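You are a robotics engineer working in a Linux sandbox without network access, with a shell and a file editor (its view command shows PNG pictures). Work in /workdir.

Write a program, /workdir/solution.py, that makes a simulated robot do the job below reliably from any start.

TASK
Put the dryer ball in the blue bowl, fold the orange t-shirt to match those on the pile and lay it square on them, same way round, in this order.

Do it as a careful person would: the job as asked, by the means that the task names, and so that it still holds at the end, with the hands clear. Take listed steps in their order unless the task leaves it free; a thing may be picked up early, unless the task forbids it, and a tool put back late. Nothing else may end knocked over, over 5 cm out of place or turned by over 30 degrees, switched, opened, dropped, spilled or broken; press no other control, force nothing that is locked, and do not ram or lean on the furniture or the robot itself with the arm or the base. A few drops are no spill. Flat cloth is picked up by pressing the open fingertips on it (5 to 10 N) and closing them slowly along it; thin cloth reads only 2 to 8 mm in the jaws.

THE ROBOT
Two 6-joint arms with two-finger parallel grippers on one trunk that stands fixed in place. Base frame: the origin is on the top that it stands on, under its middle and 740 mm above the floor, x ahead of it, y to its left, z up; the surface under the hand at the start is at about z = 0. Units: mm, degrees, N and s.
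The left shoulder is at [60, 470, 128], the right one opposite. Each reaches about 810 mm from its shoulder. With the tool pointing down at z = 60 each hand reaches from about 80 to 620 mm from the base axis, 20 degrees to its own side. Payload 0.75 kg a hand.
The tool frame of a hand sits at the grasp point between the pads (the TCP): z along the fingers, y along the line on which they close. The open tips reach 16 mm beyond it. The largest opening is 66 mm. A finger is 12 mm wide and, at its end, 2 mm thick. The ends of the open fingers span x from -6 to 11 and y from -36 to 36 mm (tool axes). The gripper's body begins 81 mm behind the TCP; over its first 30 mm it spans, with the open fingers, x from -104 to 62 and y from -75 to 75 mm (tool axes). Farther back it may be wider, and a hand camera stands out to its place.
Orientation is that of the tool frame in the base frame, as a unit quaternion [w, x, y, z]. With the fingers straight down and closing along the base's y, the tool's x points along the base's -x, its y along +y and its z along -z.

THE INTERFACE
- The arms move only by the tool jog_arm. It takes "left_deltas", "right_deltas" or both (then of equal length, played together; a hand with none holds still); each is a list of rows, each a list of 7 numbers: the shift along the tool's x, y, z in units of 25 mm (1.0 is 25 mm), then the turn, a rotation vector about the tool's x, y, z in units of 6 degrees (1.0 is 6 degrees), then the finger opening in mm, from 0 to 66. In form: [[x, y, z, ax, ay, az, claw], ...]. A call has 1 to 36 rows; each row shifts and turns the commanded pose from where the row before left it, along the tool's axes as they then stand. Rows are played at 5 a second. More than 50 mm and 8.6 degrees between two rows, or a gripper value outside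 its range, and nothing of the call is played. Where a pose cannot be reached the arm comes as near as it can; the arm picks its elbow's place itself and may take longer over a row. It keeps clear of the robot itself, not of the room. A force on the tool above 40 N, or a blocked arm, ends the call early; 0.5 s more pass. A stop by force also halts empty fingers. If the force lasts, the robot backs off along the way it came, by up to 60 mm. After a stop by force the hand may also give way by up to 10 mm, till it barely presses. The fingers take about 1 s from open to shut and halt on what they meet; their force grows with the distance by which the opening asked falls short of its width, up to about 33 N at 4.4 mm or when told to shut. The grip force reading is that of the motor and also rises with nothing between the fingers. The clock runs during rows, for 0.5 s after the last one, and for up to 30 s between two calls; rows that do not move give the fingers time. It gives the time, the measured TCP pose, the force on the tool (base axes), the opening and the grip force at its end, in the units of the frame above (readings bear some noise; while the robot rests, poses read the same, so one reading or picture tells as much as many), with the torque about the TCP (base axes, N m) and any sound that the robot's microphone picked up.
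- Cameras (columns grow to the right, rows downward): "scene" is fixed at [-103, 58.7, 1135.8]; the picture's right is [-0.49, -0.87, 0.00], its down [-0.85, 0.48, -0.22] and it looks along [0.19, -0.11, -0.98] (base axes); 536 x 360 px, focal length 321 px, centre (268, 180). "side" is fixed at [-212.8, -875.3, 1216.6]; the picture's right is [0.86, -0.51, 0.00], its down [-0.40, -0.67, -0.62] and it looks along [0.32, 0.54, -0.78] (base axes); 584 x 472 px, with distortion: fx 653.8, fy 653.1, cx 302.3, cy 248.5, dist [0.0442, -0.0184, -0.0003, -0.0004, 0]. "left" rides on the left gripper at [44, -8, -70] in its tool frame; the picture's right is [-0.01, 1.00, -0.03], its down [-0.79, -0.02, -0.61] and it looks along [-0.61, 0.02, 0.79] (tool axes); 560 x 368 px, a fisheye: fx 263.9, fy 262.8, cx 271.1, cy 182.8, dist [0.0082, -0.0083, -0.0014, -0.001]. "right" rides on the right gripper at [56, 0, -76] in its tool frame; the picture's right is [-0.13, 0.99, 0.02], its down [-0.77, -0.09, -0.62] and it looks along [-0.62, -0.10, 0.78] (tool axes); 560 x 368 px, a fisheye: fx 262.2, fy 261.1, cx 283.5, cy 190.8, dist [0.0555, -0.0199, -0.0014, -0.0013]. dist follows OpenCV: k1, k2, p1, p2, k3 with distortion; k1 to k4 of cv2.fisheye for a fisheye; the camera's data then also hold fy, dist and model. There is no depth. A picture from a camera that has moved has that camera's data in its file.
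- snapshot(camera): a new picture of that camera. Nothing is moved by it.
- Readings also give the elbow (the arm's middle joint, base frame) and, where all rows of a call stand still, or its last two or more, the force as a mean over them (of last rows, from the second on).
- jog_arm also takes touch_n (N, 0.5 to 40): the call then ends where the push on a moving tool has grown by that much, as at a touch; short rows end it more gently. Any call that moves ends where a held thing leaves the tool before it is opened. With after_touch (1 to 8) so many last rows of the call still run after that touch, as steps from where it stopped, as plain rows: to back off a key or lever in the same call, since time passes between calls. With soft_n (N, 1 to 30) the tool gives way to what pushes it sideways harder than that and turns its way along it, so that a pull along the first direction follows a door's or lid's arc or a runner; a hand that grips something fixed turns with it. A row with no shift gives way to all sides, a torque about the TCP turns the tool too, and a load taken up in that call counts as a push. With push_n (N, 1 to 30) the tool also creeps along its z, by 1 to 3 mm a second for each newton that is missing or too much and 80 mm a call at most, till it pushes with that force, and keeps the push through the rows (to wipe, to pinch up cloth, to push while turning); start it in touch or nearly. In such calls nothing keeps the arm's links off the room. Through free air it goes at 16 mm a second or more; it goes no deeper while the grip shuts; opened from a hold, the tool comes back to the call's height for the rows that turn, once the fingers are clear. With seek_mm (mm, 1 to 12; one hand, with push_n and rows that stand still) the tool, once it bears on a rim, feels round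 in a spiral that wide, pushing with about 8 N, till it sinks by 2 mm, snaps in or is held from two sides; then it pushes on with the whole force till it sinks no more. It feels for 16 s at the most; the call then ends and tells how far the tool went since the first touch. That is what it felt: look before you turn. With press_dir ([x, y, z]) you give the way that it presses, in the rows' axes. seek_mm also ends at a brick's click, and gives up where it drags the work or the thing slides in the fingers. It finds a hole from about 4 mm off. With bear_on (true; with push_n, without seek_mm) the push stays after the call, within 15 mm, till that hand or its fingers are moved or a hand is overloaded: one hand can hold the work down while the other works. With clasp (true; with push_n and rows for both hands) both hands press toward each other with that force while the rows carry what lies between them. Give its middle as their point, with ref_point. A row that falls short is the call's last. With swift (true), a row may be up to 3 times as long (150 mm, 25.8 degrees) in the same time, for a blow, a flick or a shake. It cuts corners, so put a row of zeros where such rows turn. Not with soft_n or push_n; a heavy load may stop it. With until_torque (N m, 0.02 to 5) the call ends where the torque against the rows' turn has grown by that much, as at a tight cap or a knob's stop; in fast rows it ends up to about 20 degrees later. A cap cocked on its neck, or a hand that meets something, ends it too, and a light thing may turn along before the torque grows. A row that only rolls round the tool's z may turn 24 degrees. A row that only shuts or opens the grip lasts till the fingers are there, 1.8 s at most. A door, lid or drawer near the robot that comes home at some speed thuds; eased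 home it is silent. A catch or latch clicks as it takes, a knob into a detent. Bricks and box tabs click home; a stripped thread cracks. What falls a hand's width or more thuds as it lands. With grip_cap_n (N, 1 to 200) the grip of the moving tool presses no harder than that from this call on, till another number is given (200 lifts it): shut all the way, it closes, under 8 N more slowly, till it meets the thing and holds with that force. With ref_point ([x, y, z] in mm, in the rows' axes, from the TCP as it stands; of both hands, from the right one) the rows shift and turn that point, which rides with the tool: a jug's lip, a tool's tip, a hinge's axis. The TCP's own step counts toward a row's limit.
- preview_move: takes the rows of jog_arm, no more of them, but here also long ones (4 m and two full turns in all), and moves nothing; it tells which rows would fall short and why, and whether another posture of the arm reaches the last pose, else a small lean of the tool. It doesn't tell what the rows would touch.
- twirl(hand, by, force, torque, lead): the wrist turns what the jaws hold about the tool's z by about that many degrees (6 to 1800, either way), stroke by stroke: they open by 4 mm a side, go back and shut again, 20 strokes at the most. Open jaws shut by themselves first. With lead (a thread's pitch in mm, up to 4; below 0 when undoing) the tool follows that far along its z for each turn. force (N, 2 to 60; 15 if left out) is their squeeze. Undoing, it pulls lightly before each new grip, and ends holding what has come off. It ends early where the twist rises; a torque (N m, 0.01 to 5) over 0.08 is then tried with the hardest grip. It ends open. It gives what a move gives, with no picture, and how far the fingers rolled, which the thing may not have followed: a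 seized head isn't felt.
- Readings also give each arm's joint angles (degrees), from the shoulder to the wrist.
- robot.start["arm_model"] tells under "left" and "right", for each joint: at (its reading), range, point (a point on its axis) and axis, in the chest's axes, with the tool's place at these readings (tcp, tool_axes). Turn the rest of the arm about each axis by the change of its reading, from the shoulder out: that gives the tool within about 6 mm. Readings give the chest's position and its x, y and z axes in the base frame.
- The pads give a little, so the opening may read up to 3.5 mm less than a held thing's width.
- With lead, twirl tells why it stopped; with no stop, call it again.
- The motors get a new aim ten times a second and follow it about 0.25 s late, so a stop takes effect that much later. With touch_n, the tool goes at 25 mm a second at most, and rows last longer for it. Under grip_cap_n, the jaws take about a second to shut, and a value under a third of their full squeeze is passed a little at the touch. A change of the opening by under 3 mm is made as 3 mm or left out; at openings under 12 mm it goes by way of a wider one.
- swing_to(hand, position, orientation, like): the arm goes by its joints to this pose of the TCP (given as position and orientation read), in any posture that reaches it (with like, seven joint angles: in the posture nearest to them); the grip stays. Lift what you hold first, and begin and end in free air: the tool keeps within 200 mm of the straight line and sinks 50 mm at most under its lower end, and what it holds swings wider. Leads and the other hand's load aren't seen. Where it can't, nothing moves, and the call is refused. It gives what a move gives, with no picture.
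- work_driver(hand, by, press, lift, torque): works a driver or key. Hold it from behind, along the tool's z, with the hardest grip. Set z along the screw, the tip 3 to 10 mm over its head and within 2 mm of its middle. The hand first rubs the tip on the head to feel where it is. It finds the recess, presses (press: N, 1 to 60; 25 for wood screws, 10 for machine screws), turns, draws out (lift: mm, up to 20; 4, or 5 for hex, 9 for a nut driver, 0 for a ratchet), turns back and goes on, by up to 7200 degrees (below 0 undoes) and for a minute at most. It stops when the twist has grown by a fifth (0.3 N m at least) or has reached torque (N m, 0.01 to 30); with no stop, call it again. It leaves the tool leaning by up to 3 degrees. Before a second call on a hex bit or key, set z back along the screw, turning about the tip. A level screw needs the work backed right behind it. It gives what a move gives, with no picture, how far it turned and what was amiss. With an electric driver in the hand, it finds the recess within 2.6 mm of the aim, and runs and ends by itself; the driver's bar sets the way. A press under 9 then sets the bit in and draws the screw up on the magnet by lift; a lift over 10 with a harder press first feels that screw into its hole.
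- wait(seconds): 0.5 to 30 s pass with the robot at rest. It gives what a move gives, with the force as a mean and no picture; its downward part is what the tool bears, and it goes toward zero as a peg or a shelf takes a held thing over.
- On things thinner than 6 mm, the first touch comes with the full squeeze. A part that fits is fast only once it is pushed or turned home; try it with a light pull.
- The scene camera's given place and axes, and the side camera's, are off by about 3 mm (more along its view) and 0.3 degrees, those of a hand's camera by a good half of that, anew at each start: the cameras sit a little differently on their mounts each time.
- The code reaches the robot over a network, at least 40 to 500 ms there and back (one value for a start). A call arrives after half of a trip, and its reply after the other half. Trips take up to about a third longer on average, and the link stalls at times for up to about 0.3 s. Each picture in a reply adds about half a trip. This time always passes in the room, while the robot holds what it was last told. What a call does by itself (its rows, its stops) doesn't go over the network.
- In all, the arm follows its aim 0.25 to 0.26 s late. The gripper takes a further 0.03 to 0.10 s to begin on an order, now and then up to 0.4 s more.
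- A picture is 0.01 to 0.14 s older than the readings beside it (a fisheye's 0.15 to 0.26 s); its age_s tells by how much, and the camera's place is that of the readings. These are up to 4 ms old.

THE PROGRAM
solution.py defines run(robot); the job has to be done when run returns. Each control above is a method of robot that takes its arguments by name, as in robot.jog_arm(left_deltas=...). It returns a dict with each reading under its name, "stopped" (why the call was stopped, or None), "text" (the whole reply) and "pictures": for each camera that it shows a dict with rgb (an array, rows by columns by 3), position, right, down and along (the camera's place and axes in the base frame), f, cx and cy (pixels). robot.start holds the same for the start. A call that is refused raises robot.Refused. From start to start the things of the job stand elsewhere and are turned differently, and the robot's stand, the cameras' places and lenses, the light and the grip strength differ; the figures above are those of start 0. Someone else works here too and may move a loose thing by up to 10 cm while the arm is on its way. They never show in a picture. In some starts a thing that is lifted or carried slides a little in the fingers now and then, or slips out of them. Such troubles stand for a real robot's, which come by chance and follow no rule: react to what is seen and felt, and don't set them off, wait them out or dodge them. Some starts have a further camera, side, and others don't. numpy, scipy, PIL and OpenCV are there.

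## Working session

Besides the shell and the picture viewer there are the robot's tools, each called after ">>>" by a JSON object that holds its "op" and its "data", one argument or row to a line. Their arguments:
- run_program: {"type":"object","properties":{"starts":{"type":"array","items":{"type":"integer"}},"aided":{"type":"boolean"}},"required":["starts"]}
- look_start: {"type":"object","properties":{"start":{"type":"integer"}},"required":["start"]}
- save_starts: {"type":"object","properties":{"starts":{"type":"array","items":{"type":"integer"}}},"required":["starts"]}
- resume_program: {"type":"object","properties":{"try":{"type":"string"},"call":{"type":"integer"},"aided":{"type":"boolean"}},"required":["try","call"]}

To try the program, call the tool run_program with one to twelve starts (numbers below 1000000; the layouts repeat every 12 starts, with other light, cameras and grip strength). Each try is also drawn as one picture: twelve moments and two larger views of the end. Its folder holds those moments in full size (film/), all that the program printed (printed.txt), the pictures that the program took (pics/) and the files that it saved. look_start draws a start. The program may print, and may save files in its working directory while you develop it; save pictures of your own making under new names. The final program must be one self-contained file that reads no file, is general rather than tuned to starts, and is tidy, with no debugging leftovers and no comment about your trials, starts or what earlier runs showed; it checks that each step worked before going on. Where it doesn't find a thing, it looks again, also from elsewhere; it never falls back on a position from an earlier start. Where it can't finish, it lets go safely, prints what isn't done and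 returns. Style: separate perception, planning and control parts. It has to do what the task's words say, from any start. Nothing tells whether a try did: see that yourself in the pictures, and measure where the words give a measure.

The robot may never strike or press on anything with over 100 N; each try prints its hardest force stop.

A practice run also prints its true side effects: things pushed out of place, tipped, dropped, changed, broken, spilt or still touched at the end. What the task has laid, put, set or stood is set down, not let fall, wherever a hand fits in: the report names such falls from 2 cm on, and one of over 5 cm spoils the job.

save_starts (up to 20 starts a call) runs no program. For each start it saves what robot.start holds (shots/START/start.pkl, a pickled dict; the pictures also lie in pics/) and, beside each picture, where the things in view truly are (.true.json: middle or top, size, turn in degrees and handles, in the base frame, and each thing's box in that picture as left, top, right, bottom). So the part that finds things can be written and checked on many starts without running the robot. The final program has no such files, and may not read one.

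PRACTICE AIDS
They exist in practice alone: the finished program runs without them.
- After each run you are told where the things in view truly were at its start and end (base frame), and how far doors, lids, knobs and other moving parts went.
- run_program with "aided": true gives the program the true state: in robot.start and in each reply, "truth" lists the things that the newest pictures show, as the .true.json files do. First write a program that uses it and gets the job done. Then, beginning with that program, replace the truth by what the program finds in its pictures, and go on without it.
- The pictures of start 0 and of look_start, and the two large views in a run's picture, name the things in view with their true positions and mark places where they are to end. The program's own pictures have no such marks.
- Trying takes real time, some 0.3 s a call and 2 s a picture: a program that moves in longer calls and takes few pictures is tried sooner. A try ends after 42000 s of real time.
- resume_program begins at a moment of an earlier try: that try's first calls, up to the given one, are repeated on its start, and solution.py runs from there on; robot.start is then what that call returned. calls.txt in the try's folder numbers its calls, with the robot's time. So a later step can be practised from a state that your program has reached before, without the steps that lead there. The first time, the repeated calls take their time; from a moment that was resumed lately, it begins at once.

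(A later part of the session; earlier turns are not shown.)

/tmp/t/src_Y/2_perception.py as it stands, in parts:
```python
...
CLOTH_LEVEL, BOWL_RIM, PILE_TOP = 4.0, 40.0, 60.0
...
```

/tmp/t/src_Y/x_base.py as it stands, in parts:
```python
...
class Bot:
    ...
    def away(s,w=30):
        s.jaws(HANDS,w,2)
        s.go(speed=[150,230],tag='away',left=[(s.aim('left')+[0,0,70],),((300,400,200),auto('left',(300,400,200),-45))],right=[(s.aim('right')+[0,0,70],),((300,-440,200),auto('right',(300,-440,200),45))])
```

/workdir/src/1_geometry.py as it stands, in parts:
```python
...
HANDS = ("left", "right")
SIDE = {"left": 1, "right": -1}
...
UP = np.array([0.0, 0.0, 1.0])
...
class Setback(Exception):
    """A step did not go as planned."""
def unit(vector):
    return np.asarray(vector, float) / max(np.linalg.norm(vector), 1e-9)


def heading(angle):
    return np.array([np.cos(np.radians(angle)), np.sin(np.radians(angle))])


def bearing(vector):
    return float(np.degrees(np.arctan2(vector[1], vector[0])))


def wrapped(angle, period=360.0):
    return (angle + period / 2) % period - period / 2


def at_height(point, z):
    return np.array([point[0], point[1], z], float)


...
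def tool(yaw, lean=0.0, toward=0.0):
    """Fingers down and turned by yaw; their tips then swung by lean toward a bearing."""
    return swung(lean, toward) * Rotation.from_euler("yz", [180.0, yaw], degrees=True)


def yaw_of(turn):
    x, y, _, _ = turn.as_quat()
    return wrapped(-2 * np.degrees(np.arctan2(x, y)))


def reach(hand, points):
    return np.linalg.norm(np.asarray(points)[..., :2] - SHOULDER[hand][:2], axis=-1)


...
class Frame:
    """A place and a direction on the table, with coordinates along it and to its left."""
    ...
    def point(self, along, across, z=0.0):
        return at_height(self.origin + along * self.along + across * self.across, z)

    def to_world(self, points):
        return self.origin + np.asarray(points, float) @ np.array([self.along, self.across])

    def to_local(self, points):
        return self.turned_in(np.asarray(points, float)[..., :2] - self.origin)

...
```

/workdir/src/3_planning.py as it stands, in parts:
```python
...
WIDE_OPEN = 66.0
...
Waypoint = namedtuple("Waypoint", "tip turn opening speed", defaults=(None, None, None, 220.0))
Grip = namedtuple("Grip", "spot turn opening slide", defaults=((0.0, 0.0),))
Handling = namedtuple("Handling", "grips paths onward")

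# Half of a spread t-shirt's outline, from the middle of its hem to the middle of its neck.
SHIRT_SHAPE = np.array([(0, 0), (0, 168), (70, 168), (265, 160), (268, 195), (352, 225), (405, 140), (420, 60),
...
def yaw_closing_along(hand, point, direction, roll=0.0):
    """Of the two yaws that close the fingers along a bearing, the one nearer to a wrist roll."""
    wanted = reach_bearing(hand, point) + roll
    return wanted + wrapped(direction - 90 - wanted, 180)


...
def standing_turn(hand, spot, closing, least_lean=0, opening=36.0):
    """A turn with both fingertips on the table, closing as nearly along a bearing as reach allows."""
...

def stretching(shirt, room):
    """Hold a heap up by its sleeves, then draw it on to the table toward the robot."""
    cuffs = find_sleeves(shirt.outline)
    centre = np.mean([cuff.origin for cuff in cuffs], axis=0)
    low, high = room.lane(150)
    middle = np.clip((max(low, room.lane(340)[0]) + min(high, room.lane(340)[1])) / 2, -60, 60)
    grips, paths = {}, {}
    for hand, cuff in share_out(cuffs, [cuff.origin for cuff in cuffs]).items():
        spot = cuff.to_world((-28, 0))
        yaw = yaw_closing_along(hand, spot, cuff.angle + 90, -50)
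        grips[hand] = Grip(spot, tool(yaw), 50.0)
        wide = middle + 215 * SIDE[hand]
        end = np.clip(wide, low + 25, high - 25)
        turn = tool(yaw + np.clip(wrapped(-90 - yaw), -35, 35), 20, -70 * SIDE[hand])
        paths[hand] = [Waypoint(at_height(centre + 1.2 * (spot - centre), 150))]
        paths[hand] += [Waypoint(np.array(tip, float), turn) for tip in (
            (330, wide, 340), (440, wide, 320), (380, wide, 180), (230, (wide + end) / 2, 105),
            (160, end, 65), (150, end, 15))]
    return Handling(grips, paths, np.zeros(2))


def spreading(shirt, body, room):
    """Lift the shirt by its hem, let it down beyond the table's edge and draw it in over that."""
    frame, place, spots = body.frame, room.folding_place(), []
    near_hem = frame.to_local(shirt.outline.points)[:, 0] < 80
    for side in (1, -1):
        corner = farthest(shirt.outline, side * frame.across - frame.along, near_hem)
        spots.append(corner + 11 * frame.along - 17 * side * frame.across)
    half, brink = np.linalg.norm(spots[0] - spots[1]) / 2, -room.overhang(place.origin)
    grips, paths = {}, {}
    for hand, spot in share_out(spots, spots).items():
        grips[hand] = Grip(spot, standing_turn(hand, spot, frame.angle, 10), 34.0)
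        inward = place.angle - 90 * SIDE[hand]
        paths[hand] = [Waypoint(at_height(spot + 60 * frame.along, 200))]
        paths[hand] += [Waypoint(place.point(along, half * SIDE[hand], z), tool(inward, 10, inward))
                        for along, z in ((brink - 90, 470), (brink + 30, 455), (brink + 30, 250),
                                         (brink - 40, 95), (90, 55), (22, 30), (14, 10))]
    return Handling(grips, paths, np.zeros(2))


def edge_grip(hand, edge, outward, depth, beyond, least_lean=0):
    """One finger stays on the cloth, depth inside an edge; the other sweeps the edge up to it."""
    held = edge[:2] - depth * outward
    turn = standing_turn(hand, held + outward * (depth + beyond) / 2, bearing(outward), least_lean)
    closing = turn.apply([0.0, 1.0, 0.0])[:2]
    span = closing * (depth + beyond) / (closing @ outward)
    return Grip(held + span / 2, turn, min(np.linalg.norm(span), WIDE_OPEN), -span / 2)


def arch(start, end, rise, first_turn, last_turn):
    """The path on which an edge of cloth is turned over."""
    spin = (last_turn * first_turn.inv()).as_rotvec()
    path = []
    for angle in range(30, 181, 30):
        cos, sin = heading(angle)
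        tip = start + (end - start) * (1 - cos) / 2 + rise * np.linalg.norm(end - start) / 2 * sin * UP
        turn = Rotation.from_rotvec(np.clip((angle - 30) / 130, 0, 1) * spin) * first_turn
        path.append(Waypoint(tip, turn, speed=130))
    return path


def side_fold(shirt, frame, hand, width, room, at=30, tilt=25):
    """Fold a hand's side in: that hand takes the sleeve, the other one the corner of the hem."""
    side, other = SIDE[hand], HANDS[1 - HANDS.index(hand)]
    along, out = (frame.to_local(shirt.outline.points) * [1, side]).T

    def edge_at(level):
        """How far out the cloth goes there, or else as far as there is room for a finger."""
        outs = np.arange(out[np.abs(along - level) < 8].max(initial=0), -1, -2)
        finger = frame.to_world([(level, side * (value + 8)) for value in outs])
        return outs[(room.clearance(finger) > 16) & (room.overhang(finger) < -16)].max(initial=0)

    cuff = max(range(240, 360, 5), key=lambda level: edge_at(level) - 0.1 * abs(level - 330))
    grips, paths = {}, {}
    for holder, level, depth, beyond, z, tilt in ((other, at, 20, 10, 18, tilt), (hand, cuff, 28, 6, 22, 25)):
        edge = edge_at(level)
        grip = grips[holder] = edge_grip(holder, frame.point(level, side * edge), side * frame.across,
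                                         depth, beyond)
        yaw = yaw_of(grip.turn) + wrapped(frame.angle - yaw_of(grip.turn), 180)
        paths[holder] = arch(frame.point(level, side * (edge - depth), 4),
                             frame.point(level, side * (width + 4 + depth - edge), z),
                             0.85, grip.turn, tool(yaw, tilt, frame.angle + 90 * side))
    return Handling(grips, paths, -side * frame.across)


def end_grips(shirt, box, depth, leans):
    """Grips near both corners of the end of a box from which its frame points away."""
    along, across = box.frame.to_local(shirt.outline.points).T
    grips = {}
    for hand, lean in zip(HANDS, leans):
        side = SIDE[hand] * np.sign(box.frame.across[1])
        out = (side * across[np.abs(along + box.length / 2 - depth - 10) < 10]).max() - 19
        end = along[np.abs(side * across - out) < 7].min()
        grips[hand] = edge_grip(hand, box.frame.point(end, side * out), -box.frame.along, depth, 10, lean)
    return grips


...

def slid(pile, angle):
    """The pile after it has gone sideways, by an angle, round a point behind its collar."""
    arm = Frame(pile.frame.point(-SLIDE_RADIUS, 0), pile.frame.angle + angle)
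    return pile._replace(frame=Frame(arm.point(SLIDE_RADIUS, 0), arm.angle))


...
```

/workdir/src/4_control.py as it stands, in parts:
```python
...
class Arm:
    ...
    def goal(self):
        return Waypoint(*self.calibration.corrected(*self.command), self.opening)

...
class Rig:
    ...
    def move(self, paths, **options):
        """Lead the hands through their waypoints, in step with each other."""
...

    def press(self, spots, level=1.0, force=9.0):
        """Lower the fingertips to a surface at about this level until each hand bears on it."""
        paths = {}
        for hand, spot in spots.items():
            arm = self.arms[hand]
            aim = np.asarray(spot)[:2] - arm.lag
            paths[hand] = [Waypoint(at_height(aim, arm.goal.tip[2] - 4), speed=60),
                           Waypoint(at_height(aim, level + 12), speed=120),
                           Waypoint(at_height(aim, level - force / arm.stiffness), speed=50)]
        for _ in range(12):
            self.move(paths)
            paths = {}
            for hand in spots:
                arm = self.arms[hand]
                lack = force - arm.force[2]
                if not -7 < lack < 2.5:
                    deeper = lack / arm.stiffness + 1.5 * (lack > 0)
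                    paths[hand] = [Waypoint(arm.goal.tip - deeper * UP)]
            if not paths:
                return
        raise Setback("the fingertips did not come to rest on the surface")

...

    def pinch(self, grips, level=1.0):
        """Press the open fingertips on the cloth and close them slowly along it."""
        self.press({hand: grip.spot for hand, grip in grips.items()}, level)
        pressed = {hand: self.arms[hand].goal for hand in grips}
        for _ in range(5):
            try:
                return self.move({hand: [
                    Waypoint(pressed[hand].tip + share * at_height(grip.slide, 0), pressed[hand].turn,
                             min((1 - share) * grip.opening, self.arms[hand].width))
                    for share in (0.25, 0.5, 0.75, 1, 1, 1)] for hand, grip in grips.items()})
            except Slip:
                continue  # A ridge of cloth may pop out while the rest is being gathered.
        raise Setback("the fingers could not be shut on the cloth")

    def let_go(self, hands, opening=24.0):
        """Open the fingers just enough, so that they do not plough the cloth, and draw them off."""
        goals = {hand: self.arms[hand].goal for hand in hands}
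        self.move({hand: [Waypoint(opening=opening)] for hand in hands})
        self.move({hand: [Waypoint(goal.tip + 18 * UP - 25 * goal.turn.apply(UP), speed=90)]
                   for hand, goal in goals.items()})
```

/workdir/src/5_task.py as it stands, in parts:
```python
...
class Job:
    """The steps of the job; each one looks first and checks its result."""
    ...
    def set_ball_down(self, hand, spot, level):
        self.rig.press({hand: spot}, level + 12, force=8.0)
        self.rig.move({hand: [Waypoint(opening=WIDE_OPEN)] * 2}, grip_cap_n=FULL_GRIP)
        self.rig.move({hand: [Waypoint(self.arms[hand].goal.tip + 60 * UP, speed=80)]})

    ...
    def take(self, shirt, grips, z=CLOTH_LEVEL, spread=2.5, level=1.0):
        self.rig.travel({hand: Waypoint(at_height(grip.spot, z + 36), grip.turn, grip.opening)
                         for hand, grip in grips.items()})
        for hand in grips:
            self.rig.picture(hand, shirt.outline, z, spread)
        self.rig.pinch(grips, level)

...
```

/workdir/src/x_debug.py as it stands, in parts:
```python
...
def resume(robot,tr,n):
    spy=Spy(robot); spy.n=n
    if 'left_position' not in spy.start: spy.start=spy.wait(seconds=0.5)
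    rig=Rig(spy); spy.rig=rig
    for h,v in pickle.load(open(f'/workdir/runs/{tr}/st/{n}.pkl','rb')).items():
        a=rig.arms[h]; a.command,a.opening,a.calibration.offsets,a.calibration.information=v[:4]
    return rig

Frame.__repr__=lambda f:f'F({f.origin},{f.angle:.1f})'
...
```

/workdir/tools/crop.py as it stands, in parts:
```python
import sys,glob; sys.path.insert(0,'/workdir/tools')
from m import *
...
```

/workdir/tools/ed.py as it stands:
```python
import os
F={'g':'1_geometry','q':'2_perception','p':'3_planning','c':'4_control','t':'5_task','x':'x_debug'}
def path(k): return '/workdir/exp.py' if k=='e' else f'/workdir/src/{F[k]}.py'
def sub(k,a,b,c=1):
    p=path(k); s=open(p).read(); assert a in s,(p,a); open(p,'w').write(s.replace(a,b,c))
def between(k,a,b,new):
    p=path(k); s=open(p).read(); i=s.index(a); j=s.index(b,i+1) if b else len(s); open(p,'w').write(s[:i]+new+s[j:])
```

View /workdir/v/a.png

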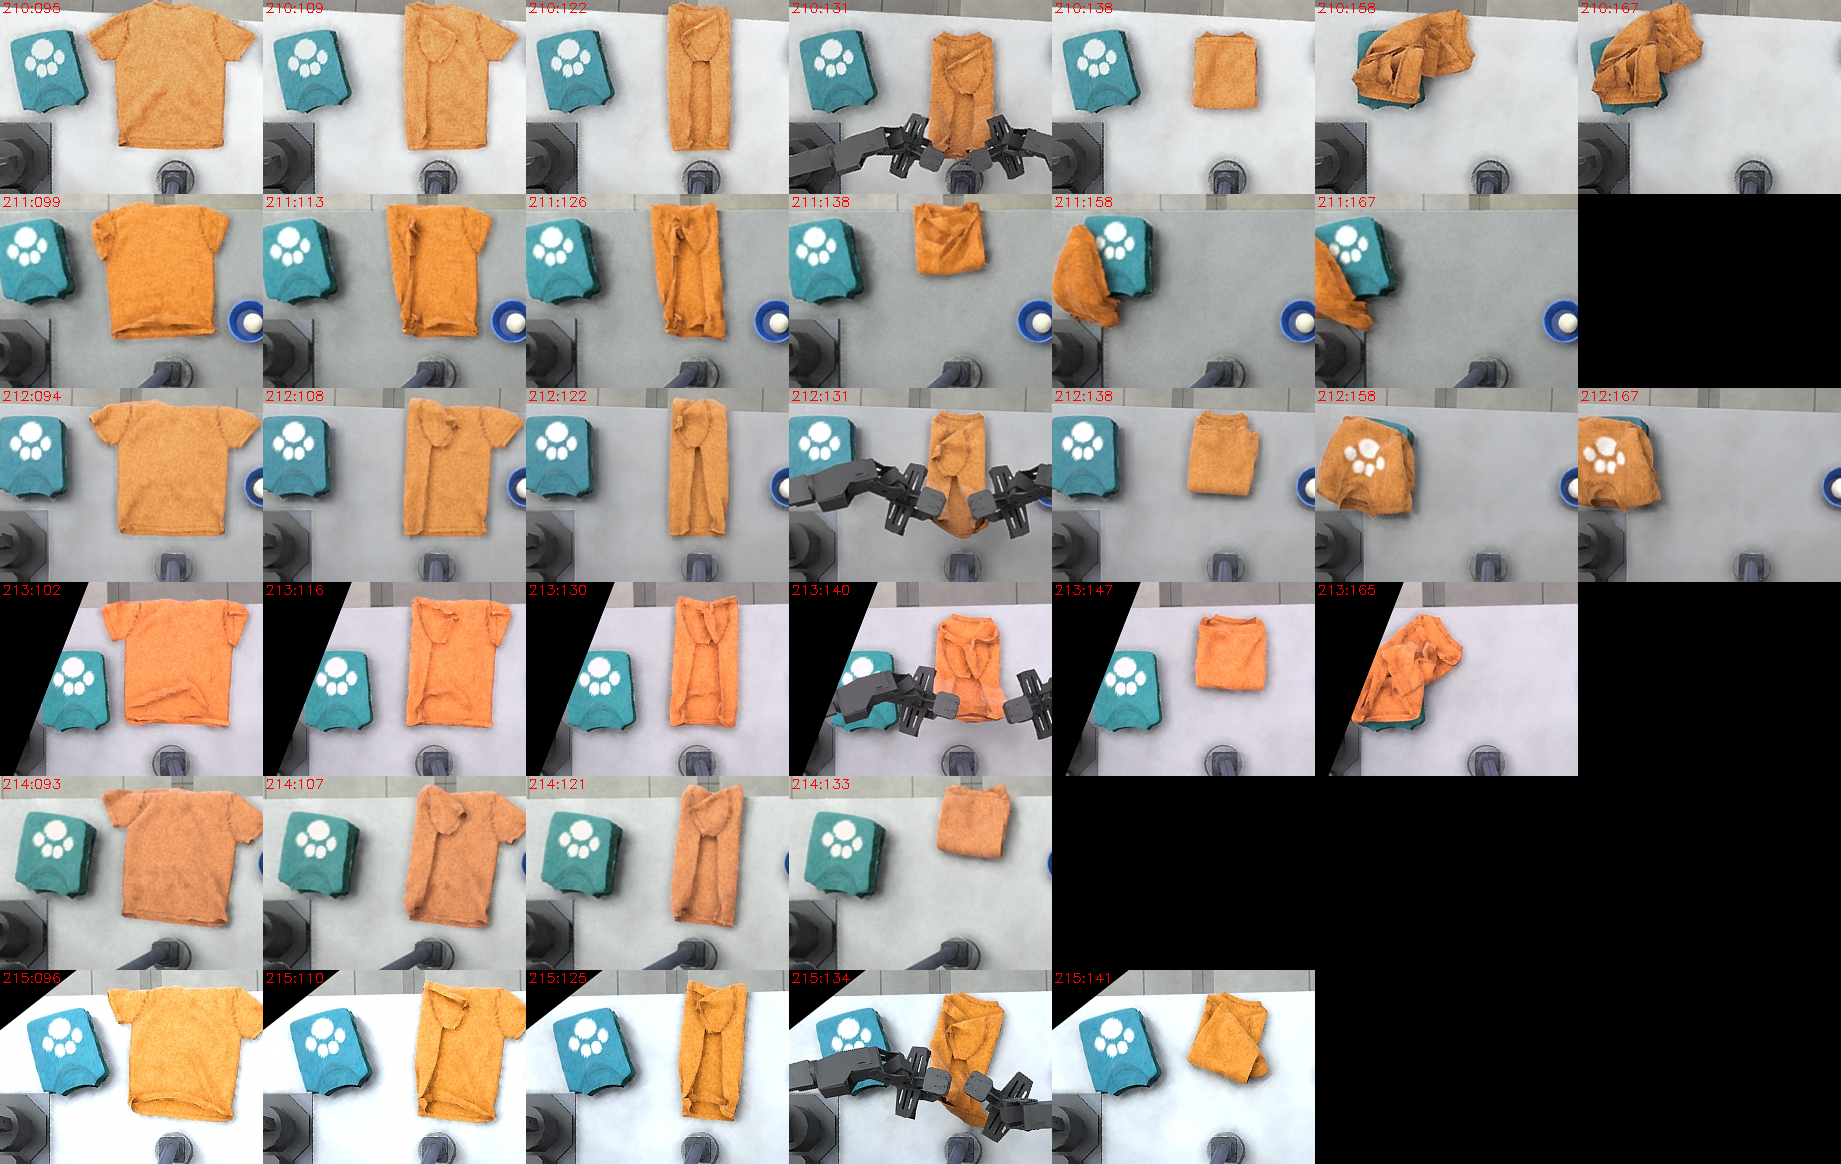

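```bash
cd /workdir
cat > /tmp/t/e3.py <<'E'
import sys; sys.path.insert(0,'/workdir/tools')
from ed import *
between('p','Grip = namedtuple','# Half of a spread','''# For each hand, the waypoints on which its fingers close along a surface, and those that follow.
Handling = namedtuple("Handling", "grips paths")

''')
sub('p','def stretching','''def face_grip(spot, turn, opening):
    """Both fingers gather the cloth toward a spot."""
    return [Waypoint(at_height(spot, 0), turn, width) for width in np.linspace(opening, 0, 5)]


def edge_grip(hand, edge, outward, depth, beyond):
    """One finger stays on the cloth, depth inside an edge; the other sweeps the edge up to it."""
    held = edge[:2] - depth * outward
    turn = standing_turn(hand, held + outward * (depth + beyond) / 2, bearing(outward))
    closing = turn.apply([0.0, 1.0, 0.0])[:2]
    span = closing * (depth + beyond) / (closing @ outward)
    return [Waypoint(at_height(held + width / 2 * unit(span), 0), turn, width)
            for width in np.linspace(min(np.linalg.norm(span), WIDE_OPEN), 0, 5)]


def plough_grip(held, inward, yaw, opening, thickness, steepest):
    """One finger pins several layers down; the other, kept lower, ploughs all of them up to it."""
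    grip = []
    for width in np.linspace(opening, 0, 7):
        tilt = min(np.degrees(np.arctan2(thickness, width)), steepest)
        cos, sin = heading(tilt) * width / 2
        grip.append(Waypoint(at_height(held - cos * heading(inward), sin), tool(yaw, tilt, inward), width))
    return grip


def stretching''')
sub('p','Grip(spot, tool(yaw), 50.0)','face_grip(spot, tool(yaw), 50.0)')
sub('p','Grip(spot, standing_turn','face_grip(spot, standing_turn')
sub('p','Handling(grips, paths, np.zeros(2))','Handling(grips, paths)',2)
between('p','def edge_grip(hand, edge, outward, depth, beyond, least_lean','def arch','')
sub('p','yaw = yaw_of(grip.turn) + wrapped(frame.angle - yaw_of(grip.turn), 180)','turn = grip[-1].turn\n        yaw = yaw_of(turn) + wrapped(frame.angle - yaw_of(turn), 180)')
sub('p','0.85, grip.turn, tool','0.85, turn, tool')
sub('p','Handling(grips, paths, -side * frame.across)','Handling(grips, paths)')
between('p','def end_grips','def slid(pile','''def corner_grips(shirt, box, inset, slant, roll, thickness, steepest):
    """Grips on both corners of the end of a box from which its frame points away."""
    along, across = box.frame.to_local(shirt.outline.points).T
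    grips = {}
    for hand in HANDS:
        side = SIDE[hand] * np.sign(box.frame.across[1])
        out = (side * across[np.abs(along + box.length / 2 - inset[0] - 10) < 10]).max() - inset[1]
        end = along[np.abs(side * across - out) < 7].min()
        held = box.frame.to_world((end + inset[0], side * out))
        inward = box.frame.angle - side * slant
        sweep, beside = Frame(held, inward + 180).to_local(shirt.outline.points).T
        opening = min(sweep[np.abs(beside) < 8].max() + 12, WIDE_OPEN)
        yaw = yaw_closing_along(hand, held, inward, roll * SIDE[hand])
        grips[hand] = plough_grip(held, inward, yaw, opening, thickness, steepest)
    return grips


def drawing_in(shirt, strip):
    """Lift the strip's hem so high that its collar comes in from beyond the table's edge."""
    grips = corner_grips(shirt, strip, (22, 18), 30, 120, 7, 25)
    return Handling(grips, {hand: [Waypoint(grip[-1].tip + 205 * UP, speed=130)]
                            for hand, grip in grips.items()})


def half_fold(grips, collar, total, length, rise=0.75):
    """Lay the held hem over, toward a frame at the collar, leaving a parcel of a given length."""
    paths = {}
    for hand, grip in grips.items():
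        across = collar.to_local(grip[-1].tip)[1]
        turn = tool(collar.angle + 100 * SIDE[hand], 35, collar.angle - 150 * SIDE[hand])
        paths[hand] = arch(collar.point(22 - total, across, 4),
                           collar.point(total - 2 * length - 33, across, 28), rise, grip[-1].turn, turn)
    return paths


def stacking(shirt, parcel, pile, inset=(32, 24), slant=40, thickness=11, steepest=35, over=15):
    """Lift the parcel, which lies face down, by its collar end and lay it face up on the pile."""
    grips, paths = corner_grips(shirt, parcel, inset, slant, 0, thickness, steepest), {}
    for hand, grip in grips.items():
        along, across = parcel.frame.to_local(grip[-1].tip)
        hang = parcel.length / 2 - along
        fold = Frame(pile.frame.point(parcel.length / 2, -across), pile.frame.angle)
        high = PILE_TOP + hang + 35
        inward = parcel.frame.angle + 90 * SIDE[hand]
        paths[hand] = [Waypoint(parcel.frame.point(along + 0.2 * hang, across, 0.55 * hang), speed=140)]
        paths[hand] += [Waypoint(parcel.frame.point(along + 0.7 * hang, across, z), tool(inward, 35, inward),
                                 speed=140) for z in (hang, high)]
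        inward = fold.angle - 90 * SIDE[hand]
        paths[hand].append(Waypoint(fold.point(over, 0, high), tool(inward, 35, inward), speed=140))
        tilt = np.interp(reach(hand, fold.point(-hang, 0)), (140, 290), (0, 40))
        for back, up in ((0, 1.1), (0.06, 0.95), (0.35, 0.78), (0.68, 0.5), (0.92, 0.22), (1, 0.1)):
            tip = fold.point(over - back * hang, 0, PILE_TOP + 4 + up * hang)
            twist = back * slant * SIDE[hand]
            paths[hand].append(Waypoint(tip, tool(inward - twist, 35 + back * (tilt - 35), inward + twist),
                                        speed=110 if back else 20))
        paths[hand].append(Waypoint(fold.point(-hang, 0, PILE_TOP + 16), speed=50))
    return Handling(grips, paths)


''')
between('c','    def pinch','    def let_go','''    def pinch(self, grips, level=1.0):
        """Press the open fingertips on the cloth and close them slowly along it."""
        self.press({hand: grip[0].tip + level * UP for hand, grip in grips.items()})
        pressed = {hand: self.arms[hand].goal.tip - grip[0].tip for hand, grip in grips.items()}
        for _ in range(5):
            try:
                return self.move({hand: [step._replace(tip=step.tip + pressed[hand])
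                                         for step in grip[1:] + 2 * grip[-1:]
                                         if step.opening <= self.arms[hand].width]
                                  for hand, grip in grips.items()})
            except Slip:
                continue  # A ridge of cloth may pop out while the rest is being gathered.
        raise Setback("the fingers could not be shut on the cloth")

''')
sub('c','def press(self, spots, level=1.0, force=9.0):\n        """Lower the fingertips to a surface at about this level until each hand bears on it."""','def press(self, spots, force=9.0):\n        """Lower the fingertips to spots on a surface, whose height is roughly known, till they bear."""')
sub('c','level + 12), speed=120','spot[2] + 12), speed=120'); sub('c','level - force / arm.stiffness','spot[2] - force / arm.stiffness')
sub('c','aim = np.asarray(spot)[:2] - arm.lag','aim = spot[:2] - arm.lag')
sub('t','self.rig.press({hand: spot}, level + 12, force=8.0)','self.rig.press({hand: at_height(spot, level + 12)}, force=8.0)')
sub('t','Waypoint(at_height(grip.spot, z + 36), grip.turn, grip.opening)','grip[0]._replace(tip=grip[0].tip + (z + 36) * UP)')
sub('x','    return rig\n','    job=Job(spy); job.rig=rig; job.arms=rig.arms; return job\nRUN=int(os.path.basename(os.getcwd())[:3]) if os.path.basename(os.getcwd())[:3].isdigit() else 0\n')
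E
cp exp.py /tmp/t/exp_main.py; cp -r src /tmp/t/src_017; python3 /tmp/t/e3.py; grep -B3 "^parcel" runs/017_start210/log.txt | cut -c1-200; grep -A8 "^parcel" runs/017_start210/log.txt | cut -c1-140;  sed -n '112,122p' runs/017_start210/calls.txt | cut -c1-100
```

```text
[109 246s/1198] lay/let_go l[408 75 56] e[-1 -2 -5] F[-6 3 -1] w24.1 L53 | r[407 -80 52] e[-3 0 -9] F[ 1 1 -2] w24.1 L54
[110 251s/1209] look_at_shirt/park l[339 497 190] e[-1 -2 -8] F[ 4 0 -3] w24.1 L2 | r[ 340 -499 195] e[ 0 1 -3] F[6 0 2] w24.1 L2
   truth 111 [[403, -27, -4], [385, 40, 9], [320, -59, 3], [322, 48, 9]] neck [419.0, 7.0, -8.0] open 0.27 top 41.0 box [[212, 95], [211, -83], [409, -81], [412, 84]]
parcel Box(frame=F([315.5  -2.3],179.2), length=np.float64(221.81173321222437), width=np.float64(187.7684633535494))
parcel Box(frame=F([315.5  -2.3],179.2), length=np.float64(221.81173321222437), width=np.float64(187.7684633535494))
   truth 112 [[403, -27, -4], [385, 40, 9], [320, -59, 3], [322, 48, 9]] neck [419.0, 7.0, -8.0] open 0.27 top 41.0 box [[212, 95], [211, -8
found the pile Box(frame=F([311.8 346.1],12.8), length=np.float64(212.98337037848222), width=np.float64(175.06884823870158))
slide -13 Box(frame=F([319.3 278.6],-0.2), length=np.float64(212.98337037848222), width=np.float64(175.06884823870158))
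[113 257s/1214] go/slide_pile l[303 482 45] e[ 0 -3 0] F[0 1 4] w65.9 L29
[114 261s/1222] go/slide_pile l[340 399 15] e[-4 -5 -5] F[ 0 0 -4] w65.9 L29
[115 266s/1225] go/slide_pile l[339 497 190] e[-1 -2 -8] F[ 0 1 -3] w65.9 L2
   truth 116 [[403, -27, -4], [385, 40, 9], [320, -59, 3], [322, 48, 9]] neck [419.0, 7.0, -8.0] open 0.27 top 41.0 box [[212, 95], [211, -8
found the pile Box(frame=F([318.8 272.1],1.0), length=np.float64(212.99394372421088), width=np.float64(175.23878028809602))
112 252.1 s snapshot
113 256.7 s jog_arm
114 261.3 s jog_arm
115 265.7 s jog_arm
116 266.2 s snapshot
117 270.9 s jog_arm
118 271.4 s snapshot
119 272.2 s snapshot
120 274.6 s jog_arm
121 275.8 s jog_arm
122 278.0 s jog_arm
```

```bash
cd /workdir && wc -l src/* && cat mk
```

```text
  178 src/1_geometry.py
  363 src/2_perception.py
  329 src/3_planning.py
  200 src/4_control.py
  140 src/5_task.py
  118 src/x_base.py
   44 src/x_debug.py
   90 src/x_exp.py
 1462 total
#!/bin/sh
cd /workdir; cat src/[1-5]_*.py src/x_debug.py exp.py > solution.py; date
```

```bash
cd /workdir && cat src/1_geometry.py
```

```text
"""Put the dryer ball in the bowl, then spread, fold and stack the orange t-shirt.

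Lengths are in mm and angles in degrees. Places are given in the world frame: the base frame
as the scene camera sees it, with the table top at z = 0.
"""
from collections import namedtuple
from contextlib import suppress
from itertools import product

import cv2
import numpy as np
from scipy import ndimage
from scipy.spatial import cKDTree
from scipy.spatial.transform import Rotation

# ======================================================================================
# Geometry
# ======================================================================================

HANDS = ("left", "right")
SIDE = {"left": 1, "right": -1}
SHOULDER = {"left": np.array([60.0, 470.0, 128.0]), "right": np.array([60.0, -470.0, 128.0])}
UPPER_ARM, FOREARM, WRIST_TO_TIP = 305.9, 300.0, 215.7
TCP_TO_TIP = np.array([0.0, 0.0, 16.0])
UP = np.array([0.0, 0.0, 1.0])
TRUNK_RADIUS, ARM_FOOT_RADIUS = 55.0, 100.0


class Setback(Exception):
    """A step did not go as planned."""


def unit(vector):
    return np.asarray(vector, float) / max(np.linalg.norm(vector), 1e-9)


def heading(angle):
    return np.array([np.cos(np.radians(angle)), np.sin(np.radians(angle))])


def bearing(vector):
    return float(np.degrees(np.arctan2(vector[1], vector[0])))


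def wrapped(angle, period=360.0):
    return (angle + period / 2) % period - period / 2


def at_height(point, z):
    return np.array([point[0], point[1], z], float)


def swung(lean, toward):
    """The rotation that swings downward fingertips by an angle toward a bearing."""
    x, y = heading(toward)
    return Rotation.from_rotvec([lean * y, -lean * x, 0.0], degrees=True)


def tool(yaw, lean=0.0, toward=0.0):
    """Fingers down and turned by yaw; their tips then swung by lean toward a bearing."""
    return swung(lean, toward) * Rotation.from_euler("yz", [180.0, yaw], degrees=True)


def yaw_of(turn):
    x, y, _, _ = turn.as_quat()
    return wrapped(-2 * np.degrees(np.arctan2(x, y)))


def reach(hand, points):
    return np.linalg.norm(np.asarray(points)[..., :2] - SHOULDER[hand][:2], axis=-1)


def reach_bearing(hand, point):
    return bearing(np.asarray(point)[:2] - SHOULDER[hand][:2])


class Frame:
    """A place and a direction on the table, with coordinates along it and to its left."""

    def __init__(self, origin, angle):
        self.origin = np.array(origin[:2], float)
        self.angle = float(wrapped(angle))
        self.along, self.across = heading(angle), heading(angle + 90)

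    def point(self, along, across, z=0.0):
        return at_height(self.origin + along * self.along + across * self.across, z)

    def to_world(self, points):
        return self.origin + np.asarray(points, float) @ np.array([self.along, self.across])

    def to_local(self, points):
        return self.turned_in(np.asarray(points, float)[..., :2] - self.origin)

    def turned_in(self, vectors):
        return vectors @ np.array([self.along, self.across]).T


class Posture:
    """The elbow-up posture of an arm for a pose of its fingertips."""

    def __init__(self, hand, tip, turn):
        _, closing, fingers = turn.as_matrix().T
        shoulder = SHOULDER[hand]
        wrist = np.asarray(tip, float) - WRIST_TO_TIP * fingers
        span = wrist - shoulder
        self.stretch = float(np.linalg.norm(span))
        length = min(self.stretch, UPPER_ARM + FOREARM - 0.1)
        rise = np.arctan2(span[2], np.hypot(span[0], span[1]))
        upper = rise + np.arccos((UPPER_ARM**2 + length**2 - FOREARM**2) / (2 * UPPER_ARM * length))
        outward = unit(at_height(span, 0))
        hinge = np.cross(UP, outward)
        elbow = shoulder + UPPER_ARM * (np.cos(upper) * outward + np.sin(upper) * UP)
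        forearm = unit(wrist - elbow)
        wrist_hinge = unit(np.cross(forearm, fingers))
        self.upper_arm_rise = np.degrees(upper)
        self.wrist_bend = np.degrees(np.arccos(np.clip(forearm @ fingers, -1, 1)))
        self.bent_down = np.cross(forearm, fingers) @ hinge > -0.15
        self.roll = np.degrees(np.arctan2(np.cross(wrist_hinge, closing) @ fingers,
                                          wrist_hinge @ closing))
        self.axes = np.array([UP, hinge, hinge, forearm, wrist_hinge, fingers])
        self.pivots = np.array([shoulder, shoulder, elbow, wrist, wrist, wrist])

    def feasible(self):
        return (self.stretch < 595 and self.upper_arm_rise > 10 and self.bent_down
                and 20 < self.wrist_bend < 123 and abs(self.roll) < 172)

    def twists(self):
        """The hand's twist (turn, shift) for an offset of each joint and of the arm's foot."""
        return np.block([[self.axes.T, np.zeros((3, 3))],
                         [np.cross(self.pivots, self.axes).T, np.eye(3)]])


class Picture:
    """An image together with the model of the camera that took it."""

    def __init__(self, data):
        self.rgb = np.asarray(data["rgb"], np.float32)
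        self.position = np.array(data["position"], float)
        self.axes = np.array([data["right"], data["down"], data["along"]], float)
        self.focal = np.array([data["f"], data.get("fy", data["f"])], float)
        self.centre = np.array([data["cx"], data["cy"]], float) - 0.5
        self.fisheye = data.get("model") == "fisheye"
        self.dist = np.array(data.get("dist", np.zeros(5)), float)

    def displace(self, spin, shift):
        self.position = self.position + shift + np.cross(spin, self.position)
        self.axes = Rotation.from_rotvec(spin).apply(self.axes)

    def project(self, points):
        """Pixels of the points; far outside the image for those that the lens does not show."""
        x, y, z = np.moveaxis((np.asarray(points, float) - self.position) @ self.axes.T, -1, 0)
        k = self.dist
        radius = np.maximum(np.hypot(x, y), 1e-9)
        angle = np.arctan2(radius, z)
        if self.fisheye:
            scale = angle * np.polyval([*k[3::-1], 1.0], angle**2) / radius
            a, b = x * scale, y * scale
        else:
            x, y = x / np.maximum(z, 1.0), y / np.maximum(z, 1.0)
            r2 = x * x + y * y
            scale = 1 + r2 * (k[0] + r2 * (k[1] + r2 * k[4]))
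            a = x * scale + 2 * k[2] * x * y + k[3] * (r2 + 2 * x * x)
            b = y * scale + 2 * k[3] * x * y + k[2] * (r2 + 2 * y * y)
        pixels = np.stack([a, b], -1) * self.focal + self.centre
        return np.where((angle < 0.98)[..., None], pixels, -1e4)

    def shows(self, pixels, margin=2):
        size = np.array(self.rgb.shape[1::-1])
        return np.all((pixels >= margin) & (pixels <= size - 1 - margin), axis=-1)

    def rays(self, pixels):
        points = ((np.asarray(pixels, float) - self.centre) / self.focal).reshape(-1, 1, 2)
        undistort = cv2.fisheye.undistortPoints if self.fisheye else cv2.undistortPoints
        flat = undistort(points, np.eye(3), self.dist).reshape(-1, 2)
        rays = np.column_stack([flat, np.ones(len(flat))]) @ self.axes
        return rays / np.linalg.norm(rays, axis=1, keepdims=True)
```

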